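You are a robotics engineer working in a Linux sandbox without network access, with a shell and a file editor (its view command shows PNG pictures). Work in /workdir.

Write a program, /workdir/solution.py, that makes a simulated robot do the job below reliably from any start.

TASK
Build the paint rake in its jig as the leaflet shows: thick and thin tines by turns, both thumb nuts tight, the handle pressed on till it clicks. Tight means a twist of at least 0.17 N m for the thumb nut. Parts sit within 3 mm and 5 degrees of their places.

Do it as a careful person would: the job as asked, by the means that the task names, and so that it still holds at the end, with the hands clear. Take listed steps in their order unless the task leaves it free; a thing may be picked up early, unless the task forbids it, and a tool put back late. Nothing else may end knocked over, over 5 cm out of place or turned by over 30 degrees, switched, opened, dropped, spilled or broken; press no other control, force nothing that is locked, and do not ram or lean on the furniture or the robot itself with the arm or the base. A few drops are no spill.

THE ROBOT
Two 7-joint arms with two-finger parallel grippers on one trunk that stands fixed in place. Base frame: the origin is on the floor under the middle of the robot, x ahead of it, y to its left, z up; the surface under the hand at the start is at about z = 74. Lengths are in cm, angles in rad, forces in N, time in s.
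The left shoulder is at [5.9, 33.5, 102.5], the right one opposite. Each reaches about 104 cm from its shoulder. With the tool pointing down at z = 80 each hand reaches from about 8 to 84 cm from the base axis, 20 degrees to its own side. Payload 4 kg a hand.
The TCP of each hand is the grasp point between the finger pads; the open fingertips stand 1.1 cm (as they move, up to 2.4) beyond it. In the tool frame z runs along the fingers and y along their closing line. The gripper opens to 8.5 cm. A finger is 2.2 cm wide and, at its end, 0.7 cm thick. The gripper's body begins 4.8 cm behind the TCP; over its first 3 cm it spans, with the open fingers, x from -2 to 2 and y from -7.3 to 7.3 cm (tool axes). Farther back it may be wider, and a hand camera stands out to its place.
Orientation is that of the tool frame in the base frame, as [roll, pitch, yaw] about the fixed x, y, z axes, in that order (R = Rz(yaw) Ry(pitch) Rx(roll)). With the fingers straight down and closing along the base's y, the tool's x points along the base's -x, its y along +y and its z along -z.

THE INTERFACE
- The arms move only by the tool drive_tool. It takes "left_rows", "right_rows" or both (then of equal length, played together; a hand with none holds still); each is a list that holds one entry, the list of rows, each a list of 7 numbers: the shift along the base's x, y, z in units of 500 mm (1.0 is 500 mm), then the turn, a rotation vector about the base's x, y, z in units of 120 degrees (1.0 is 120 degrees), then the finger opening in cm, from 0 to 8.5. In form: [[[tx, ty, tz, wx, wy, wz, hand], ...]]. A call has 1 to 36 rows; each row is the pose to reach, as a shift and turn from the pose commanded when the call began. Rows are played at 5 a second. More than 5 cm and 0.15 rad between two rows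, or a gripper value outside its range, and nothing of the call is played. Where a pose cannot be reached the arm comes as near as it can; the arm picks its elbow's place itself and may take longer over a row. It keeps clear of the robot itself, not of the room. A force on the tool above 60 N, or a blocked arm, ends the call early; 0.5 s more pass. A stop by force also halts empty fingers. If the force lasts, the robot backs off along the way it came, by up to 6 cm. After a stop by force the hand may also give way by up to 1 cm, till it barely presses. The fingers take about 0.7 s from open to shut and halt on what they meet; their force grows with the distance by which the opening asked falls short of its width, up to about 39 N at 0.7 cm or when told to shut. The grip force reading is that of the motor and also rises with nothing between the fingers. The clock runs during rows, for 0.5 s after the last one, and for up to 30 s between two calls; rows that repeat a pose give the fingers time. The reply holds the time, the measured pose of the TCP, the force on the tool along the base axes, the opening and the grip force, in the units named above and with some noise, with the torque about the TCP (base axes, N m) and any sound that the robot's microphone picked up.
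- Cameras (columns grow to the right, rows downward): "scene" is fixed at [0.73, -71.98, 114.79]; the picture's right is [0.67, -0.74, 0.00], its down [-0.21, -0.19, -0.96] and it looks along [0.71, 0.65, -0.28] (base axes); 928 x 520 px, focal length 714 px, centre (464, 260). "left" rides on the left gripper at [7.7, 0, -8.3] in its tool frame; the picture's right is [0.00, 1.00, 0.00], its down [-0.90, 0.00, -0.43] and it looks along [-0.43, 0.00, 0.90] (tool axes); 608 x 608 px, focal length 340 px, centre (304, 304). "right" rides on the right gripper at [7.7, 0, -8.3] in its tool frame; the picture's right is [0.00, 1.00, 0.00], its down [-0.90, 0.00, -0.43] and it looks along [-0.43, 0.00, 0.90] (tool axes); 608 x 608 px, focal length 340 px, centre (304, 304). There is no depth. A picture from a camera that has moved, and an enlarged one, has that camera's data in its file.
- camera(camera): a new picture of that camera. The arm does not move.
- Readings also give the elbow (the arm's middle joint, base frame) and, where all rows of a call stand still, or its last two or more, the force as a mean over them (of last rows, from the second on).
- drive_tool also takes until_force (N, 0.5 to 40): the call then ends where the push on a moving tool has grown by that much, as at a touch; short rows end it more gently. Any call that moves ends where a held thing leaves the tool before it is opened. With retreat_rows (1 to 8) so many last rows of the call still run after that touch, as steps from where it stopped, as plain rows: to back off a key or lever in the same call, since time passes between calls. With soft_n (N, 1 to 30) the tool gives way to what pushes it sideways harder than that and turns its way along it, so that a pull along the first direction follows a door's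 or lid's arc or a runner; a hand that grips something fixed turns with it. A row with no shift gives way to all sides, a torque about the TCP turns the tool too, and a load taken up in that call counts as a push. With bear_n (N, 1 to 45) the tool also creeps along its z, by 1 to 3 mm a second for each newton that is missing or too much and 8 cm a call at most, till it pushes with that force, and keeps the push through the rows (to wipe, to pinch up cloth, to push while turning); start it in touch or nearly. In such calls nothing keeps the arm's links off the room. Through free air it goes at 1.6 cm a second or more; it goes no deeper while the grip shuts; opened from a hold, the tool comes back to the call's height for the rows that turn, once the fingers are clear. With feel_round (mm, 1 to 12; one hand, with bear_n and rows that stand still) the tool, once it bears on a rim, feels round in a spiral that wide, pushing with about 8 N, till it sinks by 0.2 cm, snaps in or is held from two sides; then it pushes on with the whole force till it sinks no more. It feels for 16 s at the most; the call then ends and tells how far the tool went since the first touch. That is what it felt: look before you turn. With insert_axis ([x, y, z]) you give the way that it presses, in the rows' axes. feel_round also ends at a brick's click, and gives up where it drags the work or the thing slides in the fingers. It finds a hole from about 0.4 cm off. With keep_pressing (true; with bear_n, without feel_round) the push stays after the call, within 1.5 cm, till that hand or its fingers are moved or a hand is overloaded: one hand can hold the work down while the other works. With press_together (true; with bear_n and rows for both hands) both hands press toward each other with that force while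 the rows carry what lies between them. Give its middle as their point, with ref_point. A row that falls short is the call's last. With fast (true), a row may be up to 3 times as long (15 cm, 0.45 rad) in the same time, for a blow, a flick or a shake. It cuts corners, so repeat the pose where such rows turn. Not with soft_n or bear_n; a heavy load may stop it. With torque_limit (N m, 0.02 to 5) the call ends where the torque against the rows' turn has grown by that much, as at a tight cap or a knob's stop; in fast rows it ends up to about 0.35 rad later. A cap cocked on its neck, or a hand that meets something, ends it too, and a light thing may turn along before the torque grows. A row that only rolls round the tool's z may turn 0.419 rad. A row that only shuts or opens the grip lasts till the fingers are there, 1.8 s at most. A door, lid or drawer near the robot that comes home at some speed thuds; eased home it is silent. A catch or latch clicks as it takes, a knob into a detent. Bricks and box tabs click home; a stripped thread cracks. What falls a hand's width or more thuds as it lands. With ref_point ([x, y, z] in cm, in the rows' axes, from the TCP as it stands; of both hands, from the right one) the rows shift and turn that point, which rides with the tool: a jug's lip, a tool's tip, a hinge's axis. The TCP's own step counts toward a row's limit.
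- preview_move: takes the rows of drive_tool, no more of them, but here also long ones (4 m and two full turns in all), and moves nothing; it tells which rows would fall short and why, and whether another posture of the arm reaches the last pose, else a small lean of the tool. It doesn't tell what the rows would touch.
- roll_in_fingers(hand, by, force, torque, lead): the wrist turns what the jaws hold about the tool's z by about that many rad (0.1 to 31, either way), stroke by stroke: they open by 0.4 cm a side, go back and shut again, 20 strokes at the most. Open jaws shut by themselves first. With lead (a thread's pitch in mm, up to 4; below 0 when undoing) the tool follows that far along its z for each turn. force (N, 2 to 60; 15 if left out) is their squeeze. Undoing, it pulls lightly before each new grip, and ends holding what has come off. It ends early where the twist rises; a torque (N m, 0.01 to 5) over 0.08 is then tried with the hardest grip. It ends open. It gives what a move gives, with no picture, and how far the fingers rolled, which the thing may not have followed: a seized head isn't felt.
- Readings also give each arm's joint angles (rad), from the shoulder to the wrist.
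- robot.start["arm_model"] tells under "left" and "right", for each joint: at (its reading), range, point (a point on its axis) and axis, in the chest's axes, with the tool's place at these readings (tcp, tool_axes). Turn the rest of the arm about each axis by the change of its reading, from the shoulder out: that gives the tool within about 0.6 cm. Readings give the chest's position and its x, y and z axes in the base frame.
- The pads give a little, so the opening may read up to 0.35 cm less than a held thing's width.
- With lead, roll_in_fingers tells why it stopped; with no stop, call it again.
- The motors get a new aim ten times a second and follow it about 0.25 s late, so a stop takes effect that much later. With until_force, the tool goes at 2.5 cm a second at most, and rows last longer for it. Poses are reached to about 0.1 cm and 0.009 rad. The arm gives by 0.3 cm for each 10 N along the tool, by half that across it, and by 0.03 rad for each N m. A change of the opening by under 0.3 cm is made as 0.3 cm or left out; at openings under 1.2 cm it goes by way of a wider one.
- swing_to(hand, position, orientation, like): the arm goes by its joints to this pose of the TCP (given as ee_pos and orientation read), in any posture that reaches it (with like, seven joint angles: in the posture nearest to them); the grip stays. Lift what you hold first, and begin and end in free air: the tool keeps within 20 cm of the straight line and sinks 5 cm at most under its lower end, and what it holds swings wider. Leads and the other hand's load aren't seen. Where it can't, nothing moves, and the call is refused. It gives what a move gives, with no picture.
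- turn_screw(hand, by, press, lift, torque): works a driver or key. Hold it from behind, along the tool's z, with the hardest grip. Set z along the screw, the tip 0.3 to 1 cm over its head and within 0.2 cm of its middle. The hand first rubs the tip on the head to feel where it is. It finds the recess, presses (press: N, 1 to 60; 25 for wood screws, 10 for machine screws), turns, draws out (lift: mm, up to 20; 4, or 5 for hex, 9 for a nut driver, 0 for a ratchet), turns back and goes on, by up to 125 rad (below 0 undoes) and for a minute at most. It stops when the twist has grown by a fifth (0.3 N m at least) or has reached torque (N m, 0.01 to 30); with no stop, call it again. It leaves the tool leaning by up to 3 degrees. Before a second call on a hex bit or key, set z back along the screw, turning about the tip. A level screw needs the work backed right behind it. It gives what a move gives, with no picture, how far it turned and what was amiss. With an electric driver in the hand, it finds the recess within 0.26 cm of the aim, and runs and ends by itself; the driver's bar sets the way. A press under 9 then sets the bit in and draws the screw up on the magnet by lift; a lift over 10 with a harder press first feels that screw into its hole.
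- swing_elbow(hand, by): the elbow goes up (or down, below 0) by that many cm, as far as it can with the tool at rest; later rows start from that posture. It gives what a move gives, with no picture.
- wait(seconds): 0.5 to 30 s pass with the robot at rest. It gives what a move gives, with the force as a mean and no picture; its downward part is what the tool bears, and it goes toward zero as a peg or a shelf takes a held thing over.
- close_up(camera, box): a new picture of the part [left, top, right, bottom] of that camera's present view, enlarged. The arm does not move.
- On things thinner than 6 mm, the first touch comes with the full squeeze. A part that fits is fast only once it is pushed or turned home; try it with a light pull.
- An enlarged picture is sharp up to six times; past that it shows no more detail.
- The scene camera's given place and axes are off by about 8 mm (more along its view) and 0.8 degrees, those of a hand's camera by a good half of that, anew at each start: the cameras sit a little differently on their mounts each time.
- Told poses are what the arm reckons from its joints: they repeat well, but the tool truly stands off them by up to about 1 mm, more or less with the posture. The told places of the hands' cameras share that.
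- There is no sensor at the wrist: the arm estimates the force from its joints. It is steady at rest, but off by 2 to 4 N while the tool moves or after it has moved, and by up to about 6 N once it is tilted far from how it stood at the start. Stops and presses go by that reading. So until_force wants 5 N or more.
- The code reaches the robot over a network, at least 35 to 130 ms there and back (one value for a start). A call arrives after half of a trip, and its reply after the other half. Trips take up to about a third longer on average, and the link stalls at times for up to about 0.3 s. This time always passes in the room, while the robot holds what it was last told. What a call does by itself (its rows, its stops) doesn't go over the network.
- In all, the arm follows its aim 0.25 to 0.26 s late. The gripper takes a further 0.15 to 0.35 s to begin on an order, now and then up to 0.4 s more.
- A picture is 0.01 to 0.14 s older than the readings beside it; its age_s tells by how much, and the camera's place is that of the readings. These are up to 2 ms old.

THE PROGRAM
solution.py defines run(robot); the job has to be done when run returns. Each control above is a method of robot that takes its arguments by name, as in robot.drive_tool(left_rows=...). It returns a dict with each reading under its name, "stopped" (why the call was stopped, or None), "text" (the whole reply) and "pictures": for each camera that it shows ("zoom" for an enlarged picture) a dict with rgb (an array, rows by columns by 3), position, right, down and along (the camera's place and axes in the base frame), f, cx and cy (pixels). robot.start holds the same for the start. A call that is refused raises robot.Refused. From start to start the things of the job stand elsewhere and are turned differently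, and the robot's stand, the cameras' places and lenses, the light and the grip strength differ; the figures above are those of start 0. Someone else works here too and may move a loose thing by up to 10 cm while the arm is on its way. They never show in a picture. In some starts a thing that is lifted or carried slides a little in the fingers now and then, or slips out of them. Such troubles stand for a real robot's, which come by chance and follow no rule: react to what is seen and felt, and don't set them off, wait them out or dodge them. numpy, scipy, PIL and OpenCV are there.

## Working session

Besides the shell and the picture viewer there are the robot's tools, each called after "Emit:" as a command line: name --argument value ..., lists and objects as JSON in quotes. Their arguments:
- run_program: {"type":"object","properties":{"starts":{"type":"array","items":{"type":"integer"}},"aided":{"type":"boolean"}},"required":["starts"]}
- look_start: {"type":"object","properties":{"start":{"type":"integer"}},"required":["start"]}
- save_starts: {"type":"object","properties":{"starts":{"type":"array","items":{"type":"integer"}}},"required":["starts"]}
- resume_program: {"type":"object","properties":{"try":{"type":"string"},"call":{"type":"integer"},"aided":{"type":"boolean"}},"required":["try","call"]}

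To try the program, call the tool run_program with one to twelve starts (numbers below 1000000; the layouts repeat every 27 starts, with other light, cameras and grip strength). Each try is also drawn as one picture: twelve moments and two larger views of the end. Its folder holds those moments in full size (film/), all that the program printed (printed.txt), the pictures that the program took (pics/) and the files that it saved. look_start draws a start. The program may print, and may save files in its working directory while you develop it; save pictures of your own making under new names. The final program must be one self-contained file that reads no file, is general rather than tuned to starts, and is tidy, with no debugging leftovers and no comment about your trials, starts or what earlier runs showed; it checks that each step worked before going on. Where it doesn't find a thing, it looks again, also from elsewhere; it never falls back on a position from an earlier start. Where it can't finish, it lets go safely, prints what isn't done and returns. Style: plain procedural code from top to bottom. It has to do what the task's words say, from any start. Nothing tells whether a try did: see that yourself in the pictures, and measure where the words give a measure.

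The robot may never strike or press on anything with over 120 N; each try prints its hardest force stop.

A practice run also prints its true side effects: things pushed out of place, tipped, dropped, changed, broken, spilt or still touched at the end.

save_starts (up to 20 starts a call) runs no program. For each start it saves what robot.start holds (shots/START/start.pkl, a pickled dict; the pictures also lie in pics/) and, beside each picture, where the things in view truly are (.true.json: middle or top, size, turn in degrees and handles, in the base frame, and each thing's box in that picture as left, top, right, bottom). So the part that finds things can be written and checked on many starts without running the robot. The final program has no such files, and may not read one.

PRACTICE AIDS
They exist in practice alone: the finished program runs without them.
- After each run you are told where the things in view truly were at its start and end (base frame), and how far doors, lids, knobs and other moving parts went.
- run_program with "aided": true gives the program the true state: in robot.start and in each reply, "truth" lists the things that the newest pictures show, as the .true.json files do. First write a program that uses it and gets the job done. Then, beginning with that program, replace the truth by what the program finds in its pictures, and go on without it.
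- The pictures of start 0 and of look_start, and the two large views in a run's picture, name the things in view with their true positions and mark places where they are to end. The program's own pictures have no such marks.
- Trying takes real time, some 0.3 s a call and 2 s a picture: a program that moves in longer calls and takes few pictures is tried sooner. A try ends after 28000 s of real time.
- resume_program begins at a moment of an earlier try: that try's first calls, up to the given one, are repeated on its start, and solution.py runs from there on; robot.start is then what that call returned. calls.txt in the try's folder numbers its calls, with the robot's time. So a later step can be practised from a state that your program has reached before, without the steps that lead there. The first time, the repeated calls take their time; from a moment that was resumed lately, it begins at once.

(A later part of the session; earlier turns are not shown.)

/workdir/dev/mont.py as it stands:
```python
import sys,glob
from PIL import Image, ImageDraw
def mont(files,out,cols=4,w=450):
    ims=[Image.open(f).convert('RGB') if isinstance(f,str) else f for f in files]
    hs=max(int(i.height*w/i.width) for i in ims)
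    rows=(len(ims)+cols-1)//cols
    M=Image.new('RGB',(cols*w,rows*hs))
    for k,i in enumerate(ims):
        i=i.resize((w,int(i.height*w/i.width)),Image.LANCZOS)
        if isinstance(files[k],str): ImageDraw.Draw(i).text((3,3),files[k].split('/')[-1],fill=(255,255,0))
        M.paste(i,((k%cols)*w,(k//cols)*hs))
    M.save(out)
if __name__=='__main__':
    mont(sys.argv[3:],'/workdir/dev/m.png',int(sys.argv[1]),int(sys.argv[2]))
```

Emit:
run_program --starts '[120,121,122,123,124,125,126,127,128,129,130,131]'

```text
start 120: the program ran to its end; ended at 1155 s after 596 calls; force stops 0; side effects: none; picture: runs/050_start120/film.png
truly, at the start (base frame, cm): rake jig middle [61.4, 6.1, 77.3], turned 176.0 degrees; rake spine middle [60.9, -33.8, 77.1], turned -84.0 degrees; thick tine middle [62.5, 21.4, 77.6], turned -90.0 degrees; thin tine middle [67.5, 34.6, 77.6], turned -90.0 degrees; thick tine middle [62.5, 34.6, 77.6], turned -90.0 degrees; thin tine middle [67.5, 25.8, 77.6], turned -90.0 degrees; thick tine middle [67.5, 30.2, 77.6], turned -90.0 degrees; thin tine middle [62.5, 25.8, 77.6], turned -90.0 degrees; thick tine middle [62.5, 30.2, 77.6], turned -90.0 degrees; clamp bar middle [68.1, -30.0, 76.1], turned -78.0 degrees; thumb nut middle [73.1, -18.8, 75.2], turned -64.0 degrees; thumb nut middle [76.7, -26.2, 75.5], turned 144.0 degrees; rake handle middle [76.0, -40.9, 76.3], turned -93.0 degrees; parts board middle [65.5, 28.0, 76.5], turned -90.0 degrees; parts board middle [68.3, -33.1, 74.4], turned -84.0 degrees; leaflet middle [91.4, 8.3, 87.3], turned -88.0 degrees
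truly, at the end (base frame, cm): rake jig middle [60.7, 6.4, 77.3], turned 176.0 degrees; rake spine middle [60.7, 6.3, 82.0], turned 176.0 degrees; thick tine middle [67.9, 5.9, 79.7], turned -44.0 degrees; thin tine middle [55.9, 6.7, 79.7], turned -55.0 degrees; thick tine middle [53.5, 6.8, 79.7], turned -48.0 degrees; thin tine middle [60.7, 6.4, 79.7], turned -49.0 degrees; thick tine middle [58.3, 6.5, 79.7], turned -39.0 degrees; thin tine middle [65.5, 6.0, 79.7], turned -48.0 degrees; thick tine middle [63.1, 6.2, 79.7], turned -48.0 degrees; clamp bar middle [60.6, 6.3, 83.4], turned 177.0 degrees; thumb nut middle [50.5, 7.0, 83.8], turned 151.0 degrees; thumb nut middle [70.8, 5.7, 83.8], turned 141.0 degrees; rake handle middle [60.6, 6.3, 87.1], turned -32.0 degrees; parts board middle [65.4, 28.0, 76.5], turned -90.0 degrees; parts board middle [68.3, -33.1, 74.4], turned -84.0 degrees; paint-stained t-shirt middle [71.0, 53.5, 79.4], its own corners (two of the hem, then the upper outer ends) [[73.1, 62.8, 74.2], [72.7, 59.2, 74.1], [63.2, 63.3, 76.1], [69.4, 63.0, 74.2]], the middle of its top edge [71.2, 48.6, 83.9], 12% lying open
The rake is built.

start 121: the program ran to its end; ended at 1217 s after 655 calls; force stops 0; side effects: none; picture: runs/050_start121/film.png
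truly, at the start (base frame, cm): rake jig middle [60.0, 10.4, 77.3], turned -95.0 degrees; rake spine middle [60.3, -19.2, 77.1], turned -92.0 degrees; thick tine middle [62.5, 31.4, 77.6], turned -90.0 degrees; thin tine middle [67.5, 44.6, 77.6], turned -90.0 degrees; thick tine middle [62.5, 44.6, 77.6], turned -90.0 degrees; thin tine middle [67.5, 35.8, 77.6], turned -90.0 degrees; thick tine middle [67.5, 40.2, 77.6], turned -90.0 degrees; thin tine middle [62.5, 35.8, 77.6], turned -90.0 degrees; thick tine middle [62.5, 40.2, 77.6], turned -90.0 degrees; clamp bar middle [66.1, -19.4, 76.1], turned -92.0 degrees; thumb nut middle [76.7, -7.5, 75.5], turned -138.0 degrees; thumb nut middle [73.9, -17.6, 75.5], turned -92.0 degrees; rake handle middle [77.5, -37.5, 75.4], turned 93.0 degrees; parts board middle [65.5, 38.0, 76.5], turned -90.0 degrees; parts board middle [67.8, -19.4, 74.4], turned -92.0 degrees
truly, at the end (base frame, cm): rake jig middle [59.9, 9.2, 77.3], turned -96.0 degrees; rake spine middle [59.9, 9.2, 82.0], turned -96.0 degrees; clamp bar middle [59.9, 9.2, 83.4], turned -95.0 degrees; thumb nut middle [60.9, 19.3, 83.8], turned 64.0 degrees; thumb nut middle [58.9, -1.0, 83.8], turned -72.0 degrees; rake handle middle [59.9, 9.2, 87.1], turned 68.0 degrees; parts board middle [65.4, 37.9, 76.5], turned -90.0 degrees; parts board middle [67.8, -19.4, 74.4], turned -92.0 degrees; paint-stained t-shirt middle [71.0, 63.5, 79.4], its own corners (two of the hem, then the upper outer ends) [[73.1, 72.8, 74.2], [72.8, 69.2, 74.1], [63.2, 73.3, 76.1], [69.4, 73.0, 74.2]], the middle of its top edge [71.2, 58.6, 83.9], 12% lying open
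The rake is built.

start 122: the program ran to its end; ended at 1002 s after 513 calls; force stops 0; side effects: none; picture: runs/050_start122/film.png
truly, at the start (base frame, cm): rake jig middle [55.9, 5.5, 77.3], turned -73.0 degrees; rake spine middle [54.0, -26.0, 77.1], turned -90.0 degrees; thick tine middle [57.5, 26.4, 77.6], turned -90.0 degrees; thin tine middle [62.5, 39.6, 77.6], turned -90.0 degrees; thick tine middle [57.5, 39.6, 77.6], turned -90.0 degrees; thin tine middle [62.5, 30.8, 77.6], turned -90.0 degrees; thick tine middle [62.5, 35.2, 77.6], turned -90.0 degrees; thin tine middle [57.5, 30.8, 77.6], turned -90.0 degrees; thick tine middle [57.5, 35.2, 77.6], turned -90.0 degrees; clamp bar middle [59.8, -26.0, 76.1], turned -90.0 degrees; thumb nut middle [71.3, -17.8, 75.5], turned 36.0 degrees; thumb nut middle [64.3, -23.0, 75.5], turned -46.0 degrees; rake handle middle [65.2, -34.9, 76.3], turned 176.0 degrees; parts board middle [61.5, -26.0, 74.4], turned -90.0 degrees; parts board middle [60.5, 33.0, 76.5], turned -90.0 degrees; leaflet middle [87.0, 16.1, 87.3], turned -89.0 degrees
truly, at the end (base frame, cm): rake jig middle [55.9, 5.5, 77.3], turned -73.0 degrees; rake spine middle [55.9, 5.4, 82.0], turned -73.0 degrees; thick tine middle [58.1, -1.4, 79.7], turned -113.0 degrees; thin tine middle [54.4, 10.0, 79.7], turned -118.0 degrees; thick tine middle [53.7, 12.3, 79.7], turned -117.0 degrees; thin tine middle [57.3, 0.8, 79.7], turned -116.0 degrees; thick tine middle [55.2, 7.7, 79.7], turned -116.0 degrees; thin tine middle [55.9, 5.4, 79.7], turned -113.0 degrees; thick tine middle [56.6, 3.1, 79.7], turned -125.0 degrees; clamp bar middle [56.0, 5.4, 83.4], turned -73.0 degrees; thumb nut middle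 [52.8, 15.2, 83.8], turned -63.0 degrees; thumb nut middle [58.9, -4.3, 83.8], turned -49.0 degrees; rake handle middle [56.0, 5.4, 87.1], turned -46.0 degrees; parts board middle [60.5, 33.0, 76.5], turned -90.0 degrees; parts board middle [61.5, -26.0, 74.4], turned -90.0 degrees; paint-stained t-shirt middle [66.0, 58.5, 79.4], its own corners (two of the hem, then the upper outer ends) [[68.1, 67.9, 74.2], [67.7, 64.2, 74.1], [58.2, 68.3, 76.1], [64.4, 68.0, 74.2]], the middle of its top edge [66.2, 53.6, 83.9], 12% lying open
The rake is built.

start 123: the program ran to its end; ended at 1390 s after 712 calls; force stops 0; side effects: none; picture: runs/050_start123/film.png
truly, at the start (base frame, cm): rake jig middle [64.9, 5.4, 77.3], turned -147.0 degrees; rake spine middle [59.0, -21.0, 77.1], turned -90.0 degrees; thick tine middle [62.5, 31.4, 77.6], turned -90.0 degrees; thin tine middle [67.5, 44.6, 77.6], turned -90.0 degrees; thick tine middle [62.5, 44.6, 77.6], turned -90.0 degrees; thin tine middle [67.5, 35.8, 77.6], turned -90.0 degrees; thick tine middle [67.5, 40.2, 77.6], turned -90.0 degrees; thin tine middle [62.5, 35.8, 77.6], turned -90.0 degrees; thick tine middle [62.5, 40.2, 77.6], turned -90.0 degrees; clamp bar middle [64.8, -21.0, 76.1], turned -90.0 degrees; thumb nut middle [76.7, -8.0, 75.3], turned 132.0 degrees; thumb nut middle [70.1, -14.5, 75.5], turned 1.0 degrees; rake handle middle [77.2, -31.3, 76.1], turned -29.0 degrees; parts board middle [65.5, 38.0, 76.5], turned -90.0 degrees; parts board middle [66.5, -21.0, 74.4], turned -90.0 degrees; paint-stained t-shirt middle [71.0, 63.5, 79.4], its own corners (two of the hem, then the upper outer ends) [[73.1, 72.8, 74.2], [72.8, 69.2, 74.1], [63.2, 73.3, 76.1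], [69.4, 73.0, 74.2]], the middle of its top edge [71.2, 58.6, 83.9], 12% lying open
truly, at the end (base frame, cm): rake jig middle [63.9, 5.0, 77.3], turned -146.0 degrees; rake spine middle [63.8, 5.0, 82.0], turned -146.0 degrees; thin tine middle [67.7, 7.7, 79.7], turned -11.0 degrees; thick tine middle [65.8, 6.4, 79.7], turned -18.0 degrees; thin tine middle [63.8, 5.0, 79.7], turned -12.0 degrees; thick tine middle [61.8, 3.7, 79.7], turned -12.0 degrees; thin tine middle [59.8, 2.4, 79.7], turned -12.0 degrees; thick tine middle [69.8, 9.0, 79.7], turned -14.0 degrees; clamp bar middle [63.8, 5.0, 83.4], turned -147.0 degrees; thumb nut middle [72.3, 10.7, 83.8], turned 49.0 degrees; thumb nut middle [55.3, -0.7, 83.8], turned 21.0 degrees; rake handle middle [63.8, 5.0, 87.1], turned -65.0 degrees; parts board middle [65.4, 38.0, 76.5], turned -90.0 degrees; parts board middle [66.5, -21.0, 74.4], turned -90.0 degrees; paint-stained t-shirt middle [71.0, 63.5, 79.4], its own corners (two of the hem, then the upper outer ends) [[73.1, 72.8, 74.2], [72.8, 69.2, 74.1], [63.2, 73.3, 76.1], [69.4, 73.0, 74.2]], the middle of its top edge [71.2, 58.6, 83.9], 12% lying open
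At 271 s: the thick tine slipped out of the fingers.
The rake is built.

start 124: the program ran to its end; ended at 1211 s after 642 calls; force stops 0; side effects: none; picture: runs/050_start124/film.png
truly, at the start (base frame, cm): rake jig middle [63.4, -8.0, 77.3], turned 159.0 degrees; rake spine middle [63.7, -34.6, 77.1], turned -81.0 degrees; thick tine middle [67.5, 21.4, 77.6], turned -90.0 degrees; thin tine middle [72.5, 34.6, 77.6], turned -90.0 degrees; thick tine middle [67.5, 34.6, 77.6], turned -90.0 degrees; thin tine middle [72.5, 25.8, 77.6], turned -90.0 degrees; thick tine middle [72.5, 30.2, 77.6], turned -90.0 degrees; thin tine middle [67.5, 25.8, 77.6], turned -90.0 degrees; thick tine middle [67.5, 30.2, 77.6], turned -90.0 degrees; clamp bar middle [69.5, -33.7, 76.1], turned -81.0 degrees; thumb nut middle [82.5, -17.3, 74.6], turned -179.0 degrees; thumb nut middle [76.9, -28.3, 75.5], turned -66.0 degrees; rake handle middle [77.4, -37.5, 76.3], turned -33.0 degrees; parts board middle [70.5, 28.0, 76.5], turned -90.0 degrees; parts board middle [71.2, -33.4, 74.4], turned -81.0 degrees
truly, at the end (base frame, cm): rake jig middle [62.7, -7.7, 77.3], turned 159.0 degrees; rake spine middle [62.7, -7.8, 82.0], turned 159.0 degrees; thick tine middle [69.4, -10.3, 79.7], turned -65.0 degrees; thin tine middle [58.1, -6.1, 79.7], turned -66.0 degrees; thick tine middle [55.9, -5.3, 79.7], turned -70.0 degrees; thin tine middle [62.6, -7.8, 79.7], turned -66.0 degrees; thick tine middle [60.4, -7.0, 79.7], turned -64.0 degrees; thin tine middle [67.1, -9.4, 79.7], turned -66.0 degrees; thick tine middle [64.9, -8.7, 79.7], turned -64.0 degrees; clamp bar middle [62.6, -7.8, 83.4], turned 160.0 degrees; thumb nut middle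 [53.1, -4.2, 83.8], turned 58.0 degrees; thumb nut middle [72.2, -11.3, 83.8], turned -87.0 degrees; rake handle middle [62.6, -7.8, 87.1], turned 55.0 degrees; parts board middle [70.6, 28.0, 76.5], turned -90.0 degrees; parts board middle [71.2, -33.4, 74.4], turned -81.0 degrees; paint-stained t-shirt middle [76.0, 53.5, 79.4], its own corners (two of the hem, then the upper outer ends) [[78.1, 62.8, 74.2], [77.7, 59.2, 74.1], [68.2, 63.3, 76.1], [74.4, 63.0, 74.2]], the middle of its top edge [76.2, 48.6, 83.9], 12% lying open
The rake is built.

start 125: the program ran to its end; ended at 1201 s after 664 calls; force stops 0; side effects: none; picture: runs/050_start125/film.png
truly, at the start (base frame, cm): rake jig middle [58.9, 1.1, 77.3], turned -19.0 degrees; rake spine middle [53.7, -26.5, 77.1], turned -89.0 degrees; thick tine middle [57.5, 26.4, 77.6], turned -90.0 degrees; thin tine middle [62.5, 39.6, 77.6], turned -90.0 degrees; thick tine middle [57.5, 39.6, 77.6], turned -90.0 degrees; thin tine middle [62.5, 30.8, 77.6], turned -90.0 degrees; thick tine middle [62.5, 35.2, 77.6], turned -90.0 degrees; thin tine middle [57.5, 30.8, 77.6], turned -90.0 degrees; thick tine middle [57.5, 35.2, 77.6], turned -90.0 degrees; clamp bar middle [59.5, -26.4, 76.1], turned -89.0 degrees; thumb nut middle [63.8, -17.9, 75.5], turned 39.0 degrees; thumb nut middle [67.1, -24.3, 75.5], turned -89.0 degrees; rake handle middle [71.6, -49.7, 75.4], turned -67.0 degrees; parts board middle [60.5, 33.0, 76.5], turned -90.0 degrees; parts board middle [61.2, -26.4, 74.4], turned -89.0 degrees; paint-stained t-shirt middle [66.0, 58.5, 79.4], its own corners (two of the hem, then the upper outer ends) [[68.1, 67.9, 74.2], [67.7, 64.2, 74.1], [58.2, 68.3,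 76.1], [64.4, 68.0, 74.2]], the middle of its top edge [66.2, 53.6, 83.9], 12% lying open
truly, at the end (base frame, cm): rake jig middle [58.7, 1.2, 77.3], turned -19.0 degrees; rake spine middle [58.6, 1.2, 82.0], turned 161.0 degrees; thick tine middle [65.4, -1.2, 79.7], turned -55.0 degrees; thin tine middle [54.1, 2.7, 79.7], turned -63.0 degrees; thick tine middle [56.3, 2.0, 79.7], turned -64.0 degrees; thin tine middle [58.6, 1.2, 79.7], turned -63.0 degrees; thick tine middle [60.9, 0.4, 79.7], turned -68.0 degrees; thin tine middle [63.1, -0.4, 79.7], turned -62.0 degrees; thick tine middle [51.8, 3.5, 79.7], turned -113.0 degrees; clamp bar middle [58.7, 1.2, 83.4], turned 161.0 degrees; thumb nut middle [68.3, -2.1, 83.8], turned -15.0 degrees; thumb nut middle [49.0, 4.5, 83.8], turned -180.0 degrees; rake handle middle [58.6, 1.2, 87.1], turned 83.0 degrees; parts board middle [60.5, 33.0, 76.5], turned -90.0 degrees; parts board middle [61.2, -26.4, 74.4], turned -89.0 degrees; paint-stained t-shirt middle [66.0, 58.5, 79.4], its own corners (two of the hem, then the upper outer ends) [[68.1, 67.9, 74.2], [67.7, 64.2, 74.1], [58.2, 68.3, 76.1], [64.4, 68.0, 74.2]], the middle of its top edge [66.2, 53.6, 83.9], 12% lying open
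At 223 s: the thick tine slipped out of the fingers.
The rake is built.

start 126: the program ran to its end; ended at 1108 s after 596 calls; force stops 0; side effects: none; picture: runs/050_start126/film.png
truly, at the start (base frame, cm): rake jig middle [60.4, 0.2, 77.3], turned -57.0 degrees; rake spine middle [54.0, -31.0, 77.1], turned -90.0 degrees; thick tine middle [57.5, 21.4, 77.6], turned -90.0 degrees; thin tine middle [62.5, 34.6, 77.6], turned -90.0 degrees; thick tine middle [57.5, 34.6, 77.6], turned -90.0 degrees; thin tine middle [62.5, 25.8, 77.6], turned -90.0 degrees; thick tine middle [62.5, 30.2, 77.6], turned -90.0 degrees; thin tine middle [57.5, 25.8, 77.6], turned -90.0 degrees; thick tine middle [57.5, 30.2, 77.6], turned -90.0 degrees; clamp bar middle [59.8, -31.0, 76.1], turned -90.0 degrees; thumb nut middle [65.6, -18.1, 75.5], turned -127.0 degrees; thumb nut middle [69.9, -28.4, 75.5], turned 167.0 degrees; rake handle middle [64.7, -35.2, 76.2], turned -46.0 degrees; parts board middle [60.5, 28.0, 76.5], turned -90.0 degrees; parts board middle [61.5, -31.0, 74.4], turned -90.0 degrees
truly, at the end (base frame, cm): rake jig middle [60.5, -0.1, 77.3], turned -57.0 degrees; rake spine middle [60.5, 0.0, 82.0], turned 123.0 degrees; thick tine middle [64.4, -6.0, 79.7], turned -103.0 degrees; thin tine middle [57.9, 4.0, 79.7], turned -102.0 degrees; thick tine middle [56.6, 6.0, 79.7], turned -104.0 degrees; thin tine middle [60.5, 0.0, 79.7], turned -103.0 degrees; thick tine middle [59.2, 2.0, 79.7], turned -106.0 degrees; thin tine middle [63.1, -4.1, 79.7], turned -103.0 degrees; thick tine middle [61.8, -2.0, 79.7], turned -106.0 degrees; clamp bar middle [60.4, 0.0, 83.4], turned 123.0 degrees; thumb nut middle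 [55.0, 8.6, 83.8], turned 118.0 degrees; thumb nut middle [66.0, -8.5, 83.8], turned 135.0 degrees; rake handle middle [60.4, 0.0, 87.1], turned -124.0 degrees; parts board middle [60.4, 28.0, 76.5], turned -90.0 degrees; parts board middle [61.5, -31.0, 74.4], turned -90.0 degrees; paint-stained t-shirt middle [66.0, 53.5, 79.4], its own corners (two of the hem, then the upper outer ends) [[68.1, 62.9, 74.2], [67.7, 59.2, 74.1], [58.2, 63.4, 76.1], [64.4, 63.0, 74.2]], the middle of its top edge [66.1, 48.6, 83.9], 12% lying open
The rake is built.

start 127: the program ran to its end; ended at 1176 s after 622 calls; force stops 0; side effects: none; picture: runs/050_start127/film.png
truly, at the start (base frame, cm): rake jig middle [65.5, 12.6, 77.3], turned -3.0 degrees; rake spine middle [61.1, -16.1, 77.1], turned -91.0 degrees; thick tine middle [62.5, 31.4, 77.6], turned -90.0 degrees; thin tine middle [67.5, 44.6, 77.6], turned -90.0 degrees; thick tine middle [62.5, 44.6, 77.6], turned -90.0 degrees; thin tine middle [67.5, 35.8, 77.6], turned -90.0 degrees; thick tine middle [67.5, 40.2, 77.6], turned -90.0 degrees; thin tine middle [62.5, 35.8, 77.6], turned -90.0 degrees; thick tine middle [62.5, 40.2, 77.6], turned -90.0 degrees; clamp bar middle [66.9, -16.2, 76.1], turned -91.0 degrees; thumb nut middle [75.9, -8.1, 75.5], turned -178.0 degrees; thumb nut middle [71.7, -17.1, 75.5], turned -129.0 degrees; rake handle middle [72.0, -23.5, 76.2], turned 85.0 degrees; parts board middle [68.6, -16.3, 74.4], turned -91.0 degrees; parts board middle [65.5, 38.0, 76.5], turned -90.0 degrees
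truly, at the end (base frame, cm): rake jig middle [64.8, 12.6, 77.3], turned -3.0 degrees; rake spine middle [64.7, 12.6, 82.0], turned 177.0 degrees; thick tine middle [71.9, 12.2, 79.7], turned -54.0 degrees; thin tine middle [64.7, 12.6, 79.7], turned -50.0 degrees; thick tine middle [62.3, 12.7, 79.7], turned -65.0 degrees; thin tine middle [69.5, 12.4, 79.7], turned -56.0 degrees; thick tine middle [67.1, 12.5, 79.7], turned -50.0 degrees; clamp bar middle [64.6, 12.6, 83.4], turned 177.0 degrees; thumb nut middle [54.5, 13.1, 83.8], turned 29.0 degrees; thumb nut middle [74.9, 12.1, 83.8], turned -167.0 degrees; rake handle middle [64.6, 12.6, 87.1], turned -93.0 degrees; parts board middle [65.5, 38.0, 76.5], turned -90.0 degrees; paint-stained t-shirt middle [71.0, 63.5, 79.4], its own corners (two of the hem, then the upper outer ends) [[73.1, 72.9, 74.2], [72.7, 69.2, 74.1], [63.2, 73.4, 76.1], [69.4, 73.0, 74.2]], the middle of its top edge [71.1, 58.6, 83.9], 12% lying open; parts board middle [68.6, -16.3, 74.4], turned -91.0 degrees
The rake is built.

start 128: the program ran to its end; ended at 1146 s after 615 calls; force stops 0; side effects: none; picture: runs/050_start128/film.png
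truly, at the start (base frame, cm): rake jig middle [64.0, -8.1, 77.3], turned 14.0 degrees; rake spine middle [58.0, -42.0, 77.1], turned -61.0 degrees; thick tine middle [62.5, 16.4, 77.6], turned -90.0 degrees; thin tine middle [67.5, 29.6, 77.6], turned -90.0 degrees; thick tine middle [62.5, 29.6, 77.6], turned -90.0 degrees; thin tine middle [67.5, 20.8, 77.6], turned -90.0 degrees; thick tine middle [67.5, 25.2, 77.6], turned -90.0 degrees; thin tine middle [62.5, 20.8, 77.6], turned -90.0 degrees; thick tine middle [62.5, 25.2, 77.6], turned -90.0 degrees; clamp bar middle [64.8, -38.3, 76.1], turned -79.0 degrees; thumb nut middle [74.7, -29.9, 75.5], turned 58.0 degrees; thumb nut middle [75.6, -35.4, 75.5], turned 94.0 degrees; rake handle middle [76.1, -42.3, 76.3], turned 135.0 degrees; parts board middle [65.5, 23.0, 76.5], turned -90.0 degrees; parts board middle [66.4, -38.0, 74.4], turned -79.0 degrees
truly, at the end (base frame, cm): rake jig middle [63.4, -8.3, 77.3], turned 14.0 degrees; rake spine middle [63.4, -8.3, 82.0], turned 14.0 degrees; thick tine middle [56.3, -10.0, 79.7], turned -29.0 degrees; thin tine middle [68.0, -7.1, 79.7], turned -31.0 degrees; thick tine middle [70.3, -6.5, 79.7], turned -31.0 degrees; thin tine middle [63.3, -8.3, 79.7], turned -32.0 degrees; thick tine middle [65.6, -7.7, 79.7], turned -25.0 degrees; thin tine middle [58.7, -9.4, 79.7], turned -32.0 degrees; thick tine middle [61.0, -8.8, 79.7], turned -31.0 degrees; clamp bar middle [63.2, -8.2, 83.4], turned -166.0 degrees; thumb nut middle [73.3, -5.9, 83.8], turned -43.0 degrees; thumb nut middle [53.4, -10.7, 83.8], turned 47.0 degrees; rake handle middle [63.2, -8.2, 87.1], turned -72.0 degrees; parts board middle [66.4, -38.0, 74.4], turned -79.0 degrees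; paint-stained t-shirt middle [71.0, 48.5, 79.4], its own corners (two of the hem, then the upper outer ends) [[73.1, 57.8, 74.2], [72.7, 54.2, 74.1], [63.2, 58.3, 76.1], [69.4, 58.0, 74.2]], the middle of its top edge [71.2, 43.6, 83.9], 12% lying open; parts board middle [65.5, 23.0, 76.5], turned -90.0 degrees
The rake is built.

start 129: the program ran to its end; ended at 1230 s after 668 calls; force stops 0; side effects: none; picture: runs/050_start129/film.png
truly, at the start (base frame, cm): rake jig middle [59.8, 3.2, 77.3], turned -167.0 degrees; rake spine middle [58.3, -17.7, 77.1], turned -80.0 degrees; thick tine middle [62.5, 31.4, 77.6], turned -90.0 degrees; thin tine middle [67.5, 44.6, 77.6], turned -90.0 degrees; thick tine middle [62.5, 44.6, 77.6], turned -90.0 degrees; thin tine middle [67.5, 35.8, 77.6], turned -90.0 degrees; thick tine middle [67.5, 40.2, 77.6], turned -90.0 degrees; thin tine middle [62.5, 35.8, 77.6], turned -90.0 degrees; thick tine middle [62.5, 40.2, 77.6], turned -90.0 degrees; clamp bar middle [65.4, -21.2, 76.1], turned -91.0 degrees; thumb nut middle [74.8, -10.7, 75.5], turned 86.0 degrees; thumb nut middle [77.7, -21.1, 75.2], turned -60.0 degrees; rake handle middle [70.9, -27.0, 76.3], turned -144.0 degrees; parts board middle [67.1, -21.2, 74.4], turned -91.0 degrees; parts board middle [65.5, 38.0, 76.5], turned -90.0 degrees
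truly, at the end (base frame, cm): rake jig middle [58.7, 3.0, 77.3], turned -167.0 degrees; rake spine middle [58.6, 3.0, 82.0], turned -167.0 degrees; thick tine middle [65.6, 4.6, 79.7], turned -45.0 degrees; thin tine middle [63.3, 4.1, 79.7], turned -33.0 degrees; thick tine middle [60.9, 3.5, 79.7], turned -53.0 degrees; thin tine middle [53.9, 1.8, 79.7], turned -31.0 degrees; thick tine middle [56.3, 2.4, 79.7], turned -31.0 degrees; thin tine middle [58.6, 3.0, 79.7], turned -28.0 degrees; thick tine middle [51.6, 1.3, 79.7], turned -37.0 degrees; clamp bar middle [58.5, 2.9, 83.4], turned -167.0 degrees; thumb nut middle [48.7, 0.6, 83.8], turned 96.0 degrees; thumb nut middle [68.5, 5.3, 83.8], turned -46.0 degrees; rake handle middle [58.5, 2.9, 87.1], turned -76.0 degrees; parts board middle [65.5, 38.0, 76.5], turned -90.0 degrees; parts board middle [67.0, -21.2, 74.4], turned -91.0 degrees; paint-stained t-shirt middle [71.0, 63.5, 79.4], its own corners (two of the hem, then the upper outer ends) [[73.1, 72.8, 74.2], [72.8, 69.2, 74.1], [63.2, 73.3, 76.1], [69.4, 73.0, 74.2]], the middle of its top edge [71.2, 58.6, 83.9], 12% lying open
At 182 s: the thick tine slipped out of the fingers.
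The rake is built.

start 130: the program ran to its end; ended at 1109 s after 579 calls; force stops 0; side effects: none; picture: runs/050_start130/film.png
truly, at the start (base frame, cm): rake jig middle [62.0, 6.9, 77.3], turned 162.0 degrees; rake spine middle [58.5, -32.8, 77.1], turned -90.0 degrees; thick tine middle [62.5, 21.4, 77.6], turned -90.0 degrees; thin tine middle [67.5, 34.6, 77.6], turned -90.0 degrees; thick tine middle [62.5, 34.6, 77.6], turned -90.0 degrees; thin tine middle [67.5, 25.8, 77.6], turned -90.0 degrees; thick tine middle [67.5, 30.2, 77.6], turned -90.0 degrees; thin tine middle [62.5, 25.8, 77.6], turned -90.0 degrees; thick tine middle [62.5, 30.2, 77.6], turned -90.0 degrees; clamp bar middle [64.4, -32.7, 76.1], turned -90.0 degrees; thumb nut middle [74.1, -19.1, 75.2], turned -70.0 degrees; thumb nut middle [72.0, -30.7, 75.5], turned -90.0 degrees; rake handle middle [77.0, -34.2, 75.9], turned 52.0 degrees; parts board middle [65.5, 28.0, 76.5], turned -90.0 degrees; paint-stained t-shirt middle [71.0, 53.5, 79.4], its own corners (two of the hem, then the upper outer ends) [[73.1, 62.8, 74.2], [72.7, 59.2, 74.1], [63.2, 63.3, 76.1], [69.4, 63.0, 74.2]], the middle of its top edge [71.2, 48.6, 83.9], 12% lying open
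truly, at the end (base frame, cm): rake jig middle [60.8, 7.3, 77.3], turned 162.0 degrees; rake spine middle [60.7, 7.4, 82.0], turned 162.0 degrees; thick tine middle [67.6, 5.2, 79.7], turned -62.0 degrees; thin tine middle [56.2, 8.8, 79.7], turned -62.0 degrees; thick tine middle [53.9, 9.5, 79.7], turned -70.0 degrees; thin tine middle [60.7, 7.3, 79.7], turned -61.0 degrees; thick tine middle [63.0, 6.6, 79.7], turned -61.0 degrees; thin tine middle [65.3, 5.9, 79.7], turned -63.0 degrees; thick tine middle [58.5, 8.1, 79.7], turned -65.0 degrees; clamp bar middle [60.7, 7.3, 83.4], turned 163.0 degrees; thumb nut middle [51.0, 10.5, 83.8], turned -178.0 degrees; thumb nut middle [70.4, 4.3, 83.8], turned -126.0 degrees; rake handle middle [60.7, 7.3, 87.1], turned -62.0 degrees; parts board middle [65.4, 28.0, 76.5], turned -90.0 degrees; parts board middle [66.0, -32.7, 74.4], turned -90.0 degrees; paint-stained t-shirt middle [71.0, 53.5, 79.4], its own corners (two of the hem, then the upper outer ends) [[73.1, 62.8, 74.2], [72.7, 59.2, 74.1], [63.2, 63.3, 76.1], [69.4, 63.0, 74.2]], the middle of its top edge [71.2, 48.6, 83.9], 12% lying open
The rake is built.

start 131: the program ran to its end; ended at 1189 s after 640 calls; force stops 0; side effects: none; picture: runs/050_start131/film.png
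truly, at the start (base frame, cm): rake jig middle [61.7, -4.4, 77.3], turned 169.0 degrees; rake spine middle [51.9, -38.1, 75.3], turned -87.0 degrees; thick tine middle [62.5, 21.4, 77.6], turned -90.0 degrees; thin tine middle [67.5, 34.6, 77.6], turned -90.0 degrees; thick tine middle [62.5, 34.6, 77.6], turned -90.0 degrees; thin tine middle [67.5, 25.8, 77.6], turned -90.0 degrees; thick tine middle [67.5, 30.2, 77.6], turned -90.0 degrees; thin tine middle [62.5, 25.8, 77.6], turned -90.0 degrees; thick tine middle [62.5, 30.2, 77.6], turned -90.0 degrees; clamp bar middle [65.7, -27.2, 76.1], turned 93.0 degrees; thumb nut middle [71.7, -17.5, 75.2], turned 0.0 degrees; thumb nut middle [74.4, -28.7, 75.5], turned 33.0 degrees; rake handle middle [72.4, -33.6, 76.3], turned 33.0 degrees; parts board middle [65.5, 28.0, 76.5], turned -90.0 degrees; parts board middle [66.5, -31.0, 74.4], turned -90.0 degrees; paint-stained t-shirt middle [71.0, 53.5, 79.4], its own corners (two of the hem, then the upper outer ends) [[73.1, 62.9, 74.2], [72.7, 59.2, 74.1], [63.2, 63.4, 76.1], [69.4, 63.0, 74.2]], the middle of its top edge [71.1, 48.6, 83.9], 12% lying open
truly, at the end (base frame, cm): rake jig middle [60.4, -4.1, 77.3], turned 169.0 degrees; rake spine middle [60.3, -4.2, 82.0], turned 169.0 degrees; thick tine middle [67.3, -5.5, 79.7], turned -40.0 degrees; thin tine middle [55.6, -3.3, 79.7], turned -57.0 degrees; thick tine middle [53.2, -2.8, 79.7], turned -58.0 degrees; thin tine middle [60.3, -4.2, 79.7], turned -58.0 degrees; thick tine middle [57.9, -3.7, 79.7], turned -56.0 degrees; thin tine middle [65.0, -5.1, 79.7], turned -56.0 degrees; thick tine middle [62.7, -4.6, 79.7], turned -56.0 degrees; clamp bar middle [60.2, -4.2, 83.4], turned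 -11.0 degrees; thumb nut middle [50.3, -2.3, 83.8], turned -116.0 degrees; thumb nut middle [70.3, -6.1, 83.8], turned -33.0 degrees; rake handle middle [60.2, -4.2, 87.1], turned -77.0 degrees; parts board middle [65.5, 28.0, 76.5], turned -90.0 degrees; parts board middle [66.5, -31.0, 74.4], turned -90.0 degrees; paint-stained t-shirt middle [71.0, 53.5, 79.4], its own corners (two of the hem, then the upper outer ends) [[73.1, 62.9, 74.2], [72.7, 59.2, 74.1], [63.2, 63.4, 76.1], [69.4, 63.0, 74.2]], the middle of its top edge [71.1, 48.6, 83.9], 12% lying open
The rake is built.
```

```bash
cd /workdir && grep -n '#D\|log(\|note(' solution.py; ls runs/050_start121 runs/050_start121/film; cat dev/pics.py; grep -c . runs/050_start121/calls.txt; grep -n roll_in runs/050_start12[137]/calls.txt | awk -F: '!s[$1]++'
```

```text
711:    red, green, blue = np.moveaxis(np.log(colour + 4), -1, 0)
1337:    shade = np.log(sample(view, project(view, place_of(nut, spokes)), 1.5).mean(axis=2) + 8)
runs/050_start121:
calls.txt
film
film.png
pics
printed.txt
solution.py

runs/050_start121/film:
00_0s.png
01_41s.png
02_66s.png
03_126s.png
04_164s.png
05_230s.png
06_290s.png
07_403s.png
08_581s.png
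09_908s.png
10_1064s.png
11_1217s.png
# pics.py RUN_START t0 t1 : montage of the program's pictures between two robot times
import sys,glob,re
sys.path.insert(0,'/workdir/dev')
from mont import mont
from PIL import Image,ImageDraw
run=glob.glob('/workdir/runs/'+sys.argv[1].replace('_','_start'))[0]
T=[float(l.split()[1]) for l in open(run+'/calls.txt') if l.split()[-1] in('camera','close_up')]
P=sorted(glob.glob(run+"/pics/*.png"),key=lambda p:int(p.split("/")[-1].split("_")[0]))
P=P[len(P)-len(T):]
ims=[]
for t,p in zip(T,P):
    if float(sys.argv[2])<=t<=float(sys.argv[3]):
        im=Image.open(p).convert('RGB').resize((300,300)); ImageDraw.Draw(im).text((4,4),'%.0f %s'%(t,p.split('/')[-1]),fill=(255,255,0)); ims.append(im)
mont(ims,'/workdir/dev/m.png',min(6,len(ims)),260)
655
runs/050_start121/calls.txt:371:371 520.7 s roll_in_fingers
runs/050_start123/calls.txt:464:464 727.4 s roll_in_fingers
runs/050_start127/calls.txt:383:383 558.6 s roll_in_fingers
```

View /workdir/runs/050_start121/film.png

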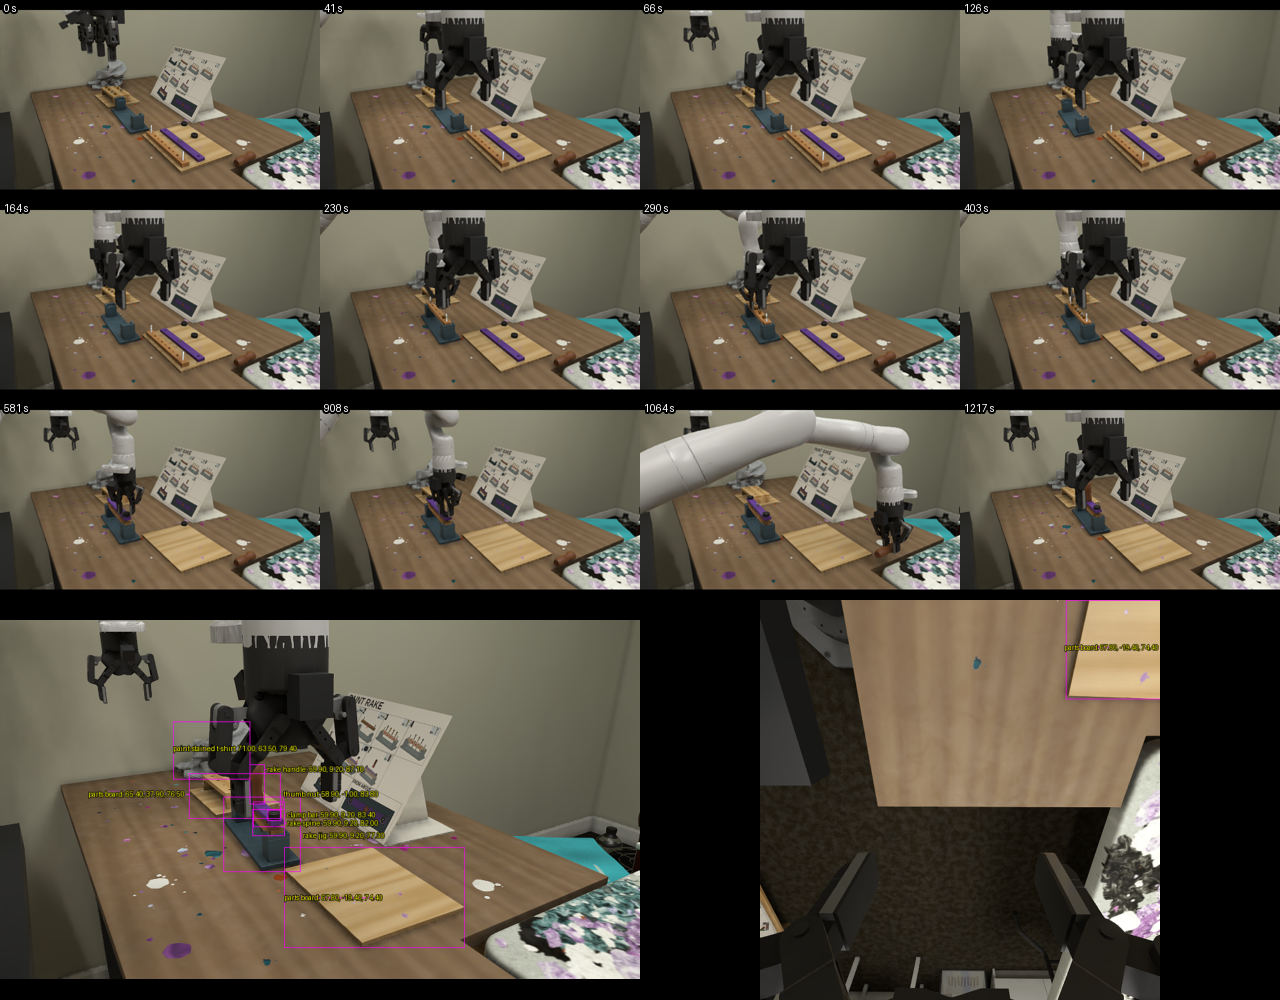

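```bash
cd /workdir && cat > dev/last.py <<'E'
import sys,glob
sys.path.insert(0,'/workdir/dev')
from mont import mont
from PIL import Image,ImageDraw
ims=[]
for a in sys.argv[1:]:
    run=glob.glob('/workdir/runs/'+a.replace('_','_start'))[0]
    P=sorted(glob.glob(run+"/pics/*.png"),key=lambda p:int(p.split("/")[-1].split("_")[0]))
    for p in P[-3:]:
        im=Image.open(p).convert('RGB').resize((460,460)); ImageDraw.Draw(im).text((4,4),a,fill=(255,255,0)); ims.append(im)
mont(ims,'/workdir/dev/m.png',3,460)
E
python3 dev/last.py 050_121 050_123 050_127
```

```text
(no output)
```

View /workdir/dev/m.png

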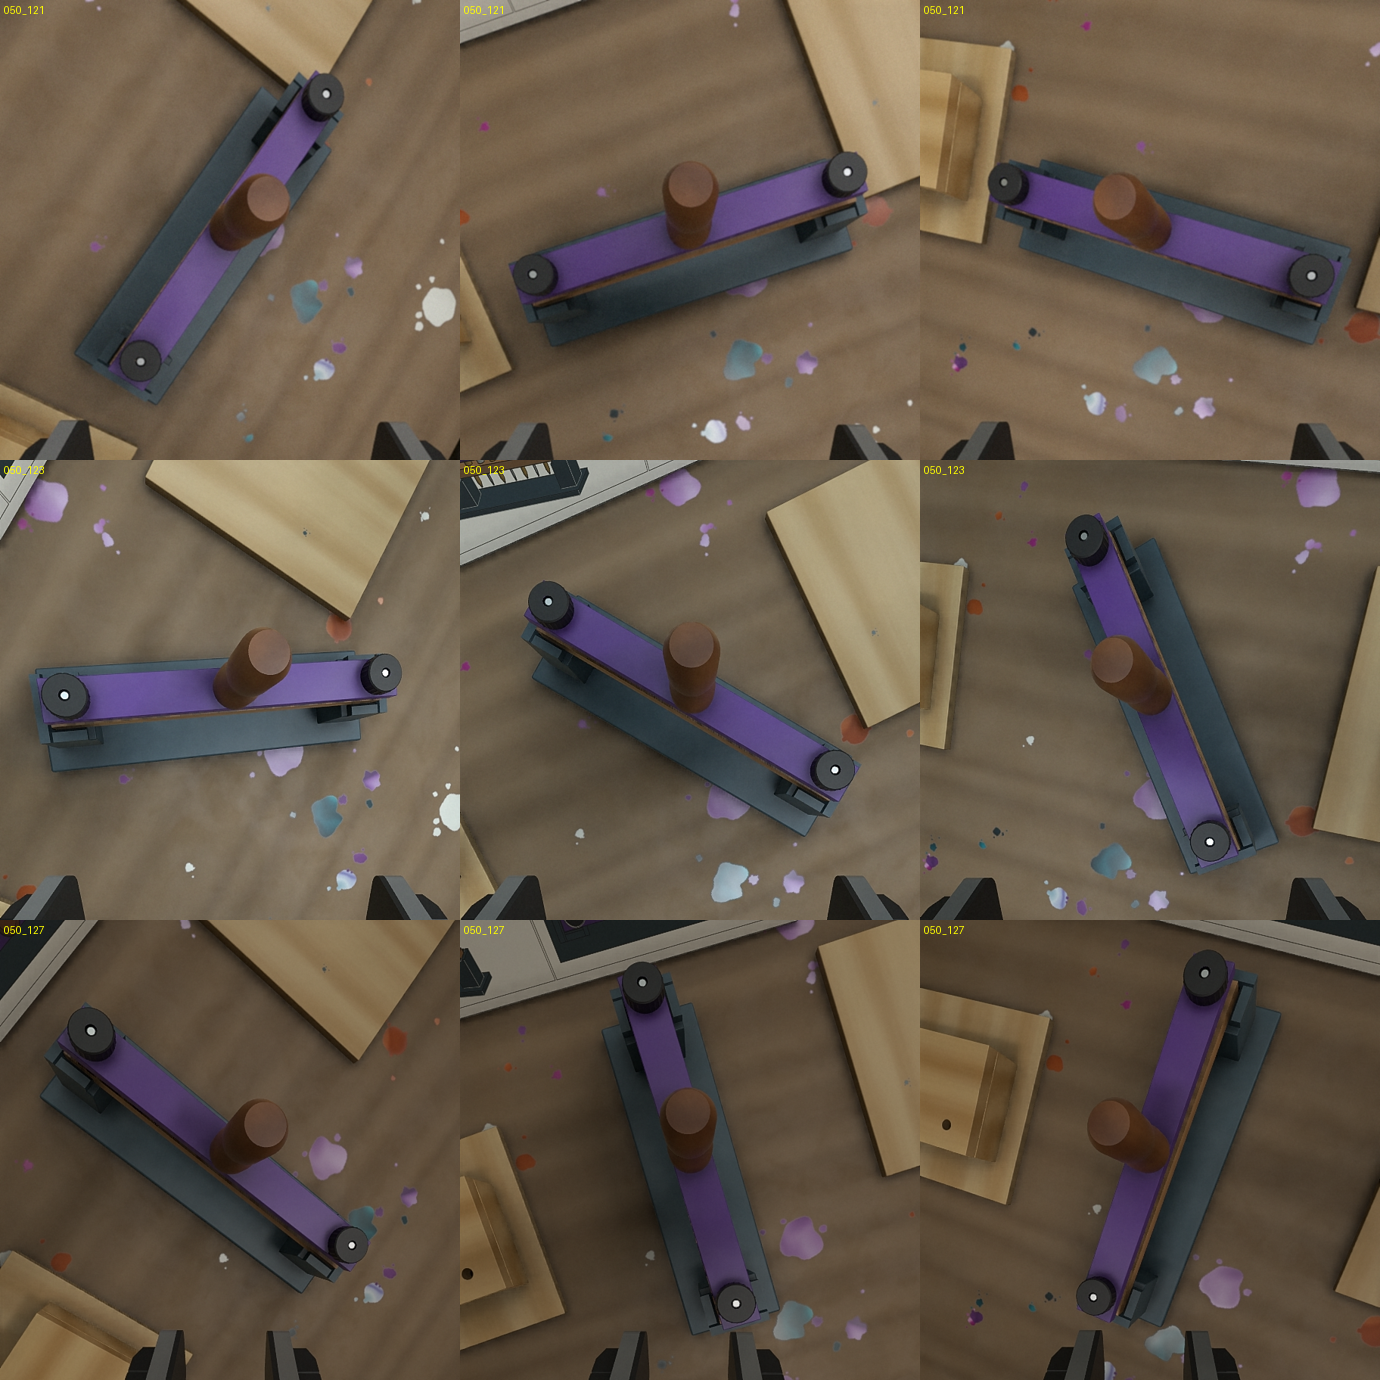

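```bash
cd /workdir && cat > dev/tines.py <<'E'
# the last picture with much purple-free spine before the clamp goes on: list candidates before the first roll
import sys,glob
sys.path.insert(0,'/workdir/dev')
from mont import mont
from PIL import Image,ImageDraw
ims=[]
for a in sys.argv[1:]:
    run=glob.glob('/workdir/runs/'+a.replace('_','_start'))[0]
    L=[l.split() for l in open(run+'/calls.txt')]
    first=[i for i,l in enumerate(L) if l[-1]=='roll_in_fingers'][0]
    n=sum(l[-1] in('camera','close_up') for l in L); k=sum(l[-1] in('camera','close_up') for l in L[:first])
    P=sorted(glob.glob(run+"/pics/*.png"),key=lambda p:int(p.split("/")[-1].split("_")[0])); P=P[len(P)-n:]
    left=[i for i in range(k) if P[i].split('_')[-1].startswith('left')]
    for p in P[k-17:k-7:2]:
        im=Image.open(p).convert('RGB').resize((300,300)); ImageDraw.Draw(im).text((4,4),a+' '+p.split('/')[-1],fill=(255,255,0)); ims.append(im)
mont(ims,'/workdir/dev/m.png',5,300)
E
python3 dev/tines.py 050_121 050_123 050_127
```

```text
(no output)
```

View /workdir/dev/m.png

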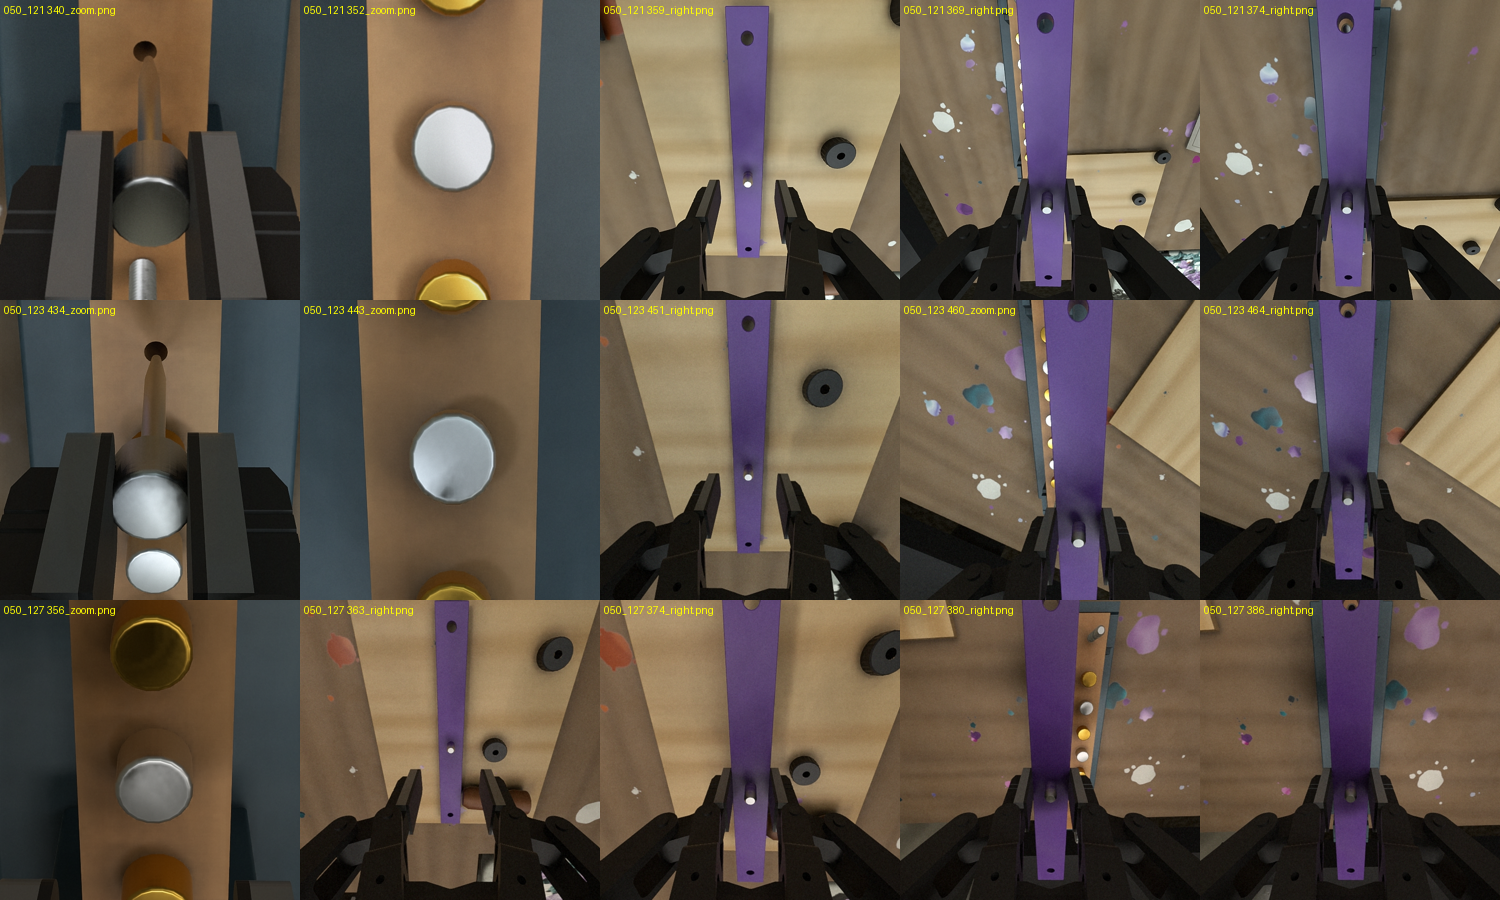

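```bash
cd /workdir && python3 - <<'E'
import sys,glob
sys.path.insert(0,'/workdir/dev')
from mont import mont
from PIL import Image,ImageDraw
ims=[]
for s,lo,hi in((121,365,372),(123,456,463),(127,378,384)):
    P=sorted(glob.glob(f'/workdir/runs/050_start{s}/pics/*.png'),key=lambda p:int(p.split("/")[-1].split("_")[0]))
    P=[p for p in P if lo<=int(p.split("/")[-1].split("_")[0])<=hi][-2:]
    for p in P:
        im=Image.open(p).convert('RGB').resize((500,500)); ImageDraw.Draw(im).text((4,4),f'{s} '+p.split('/')[-1],fill=(255,255,0)); ims.append(im)
mont(ims,'/workdir/dev/m.png',3,500)
E
```

```text
(no output)
```

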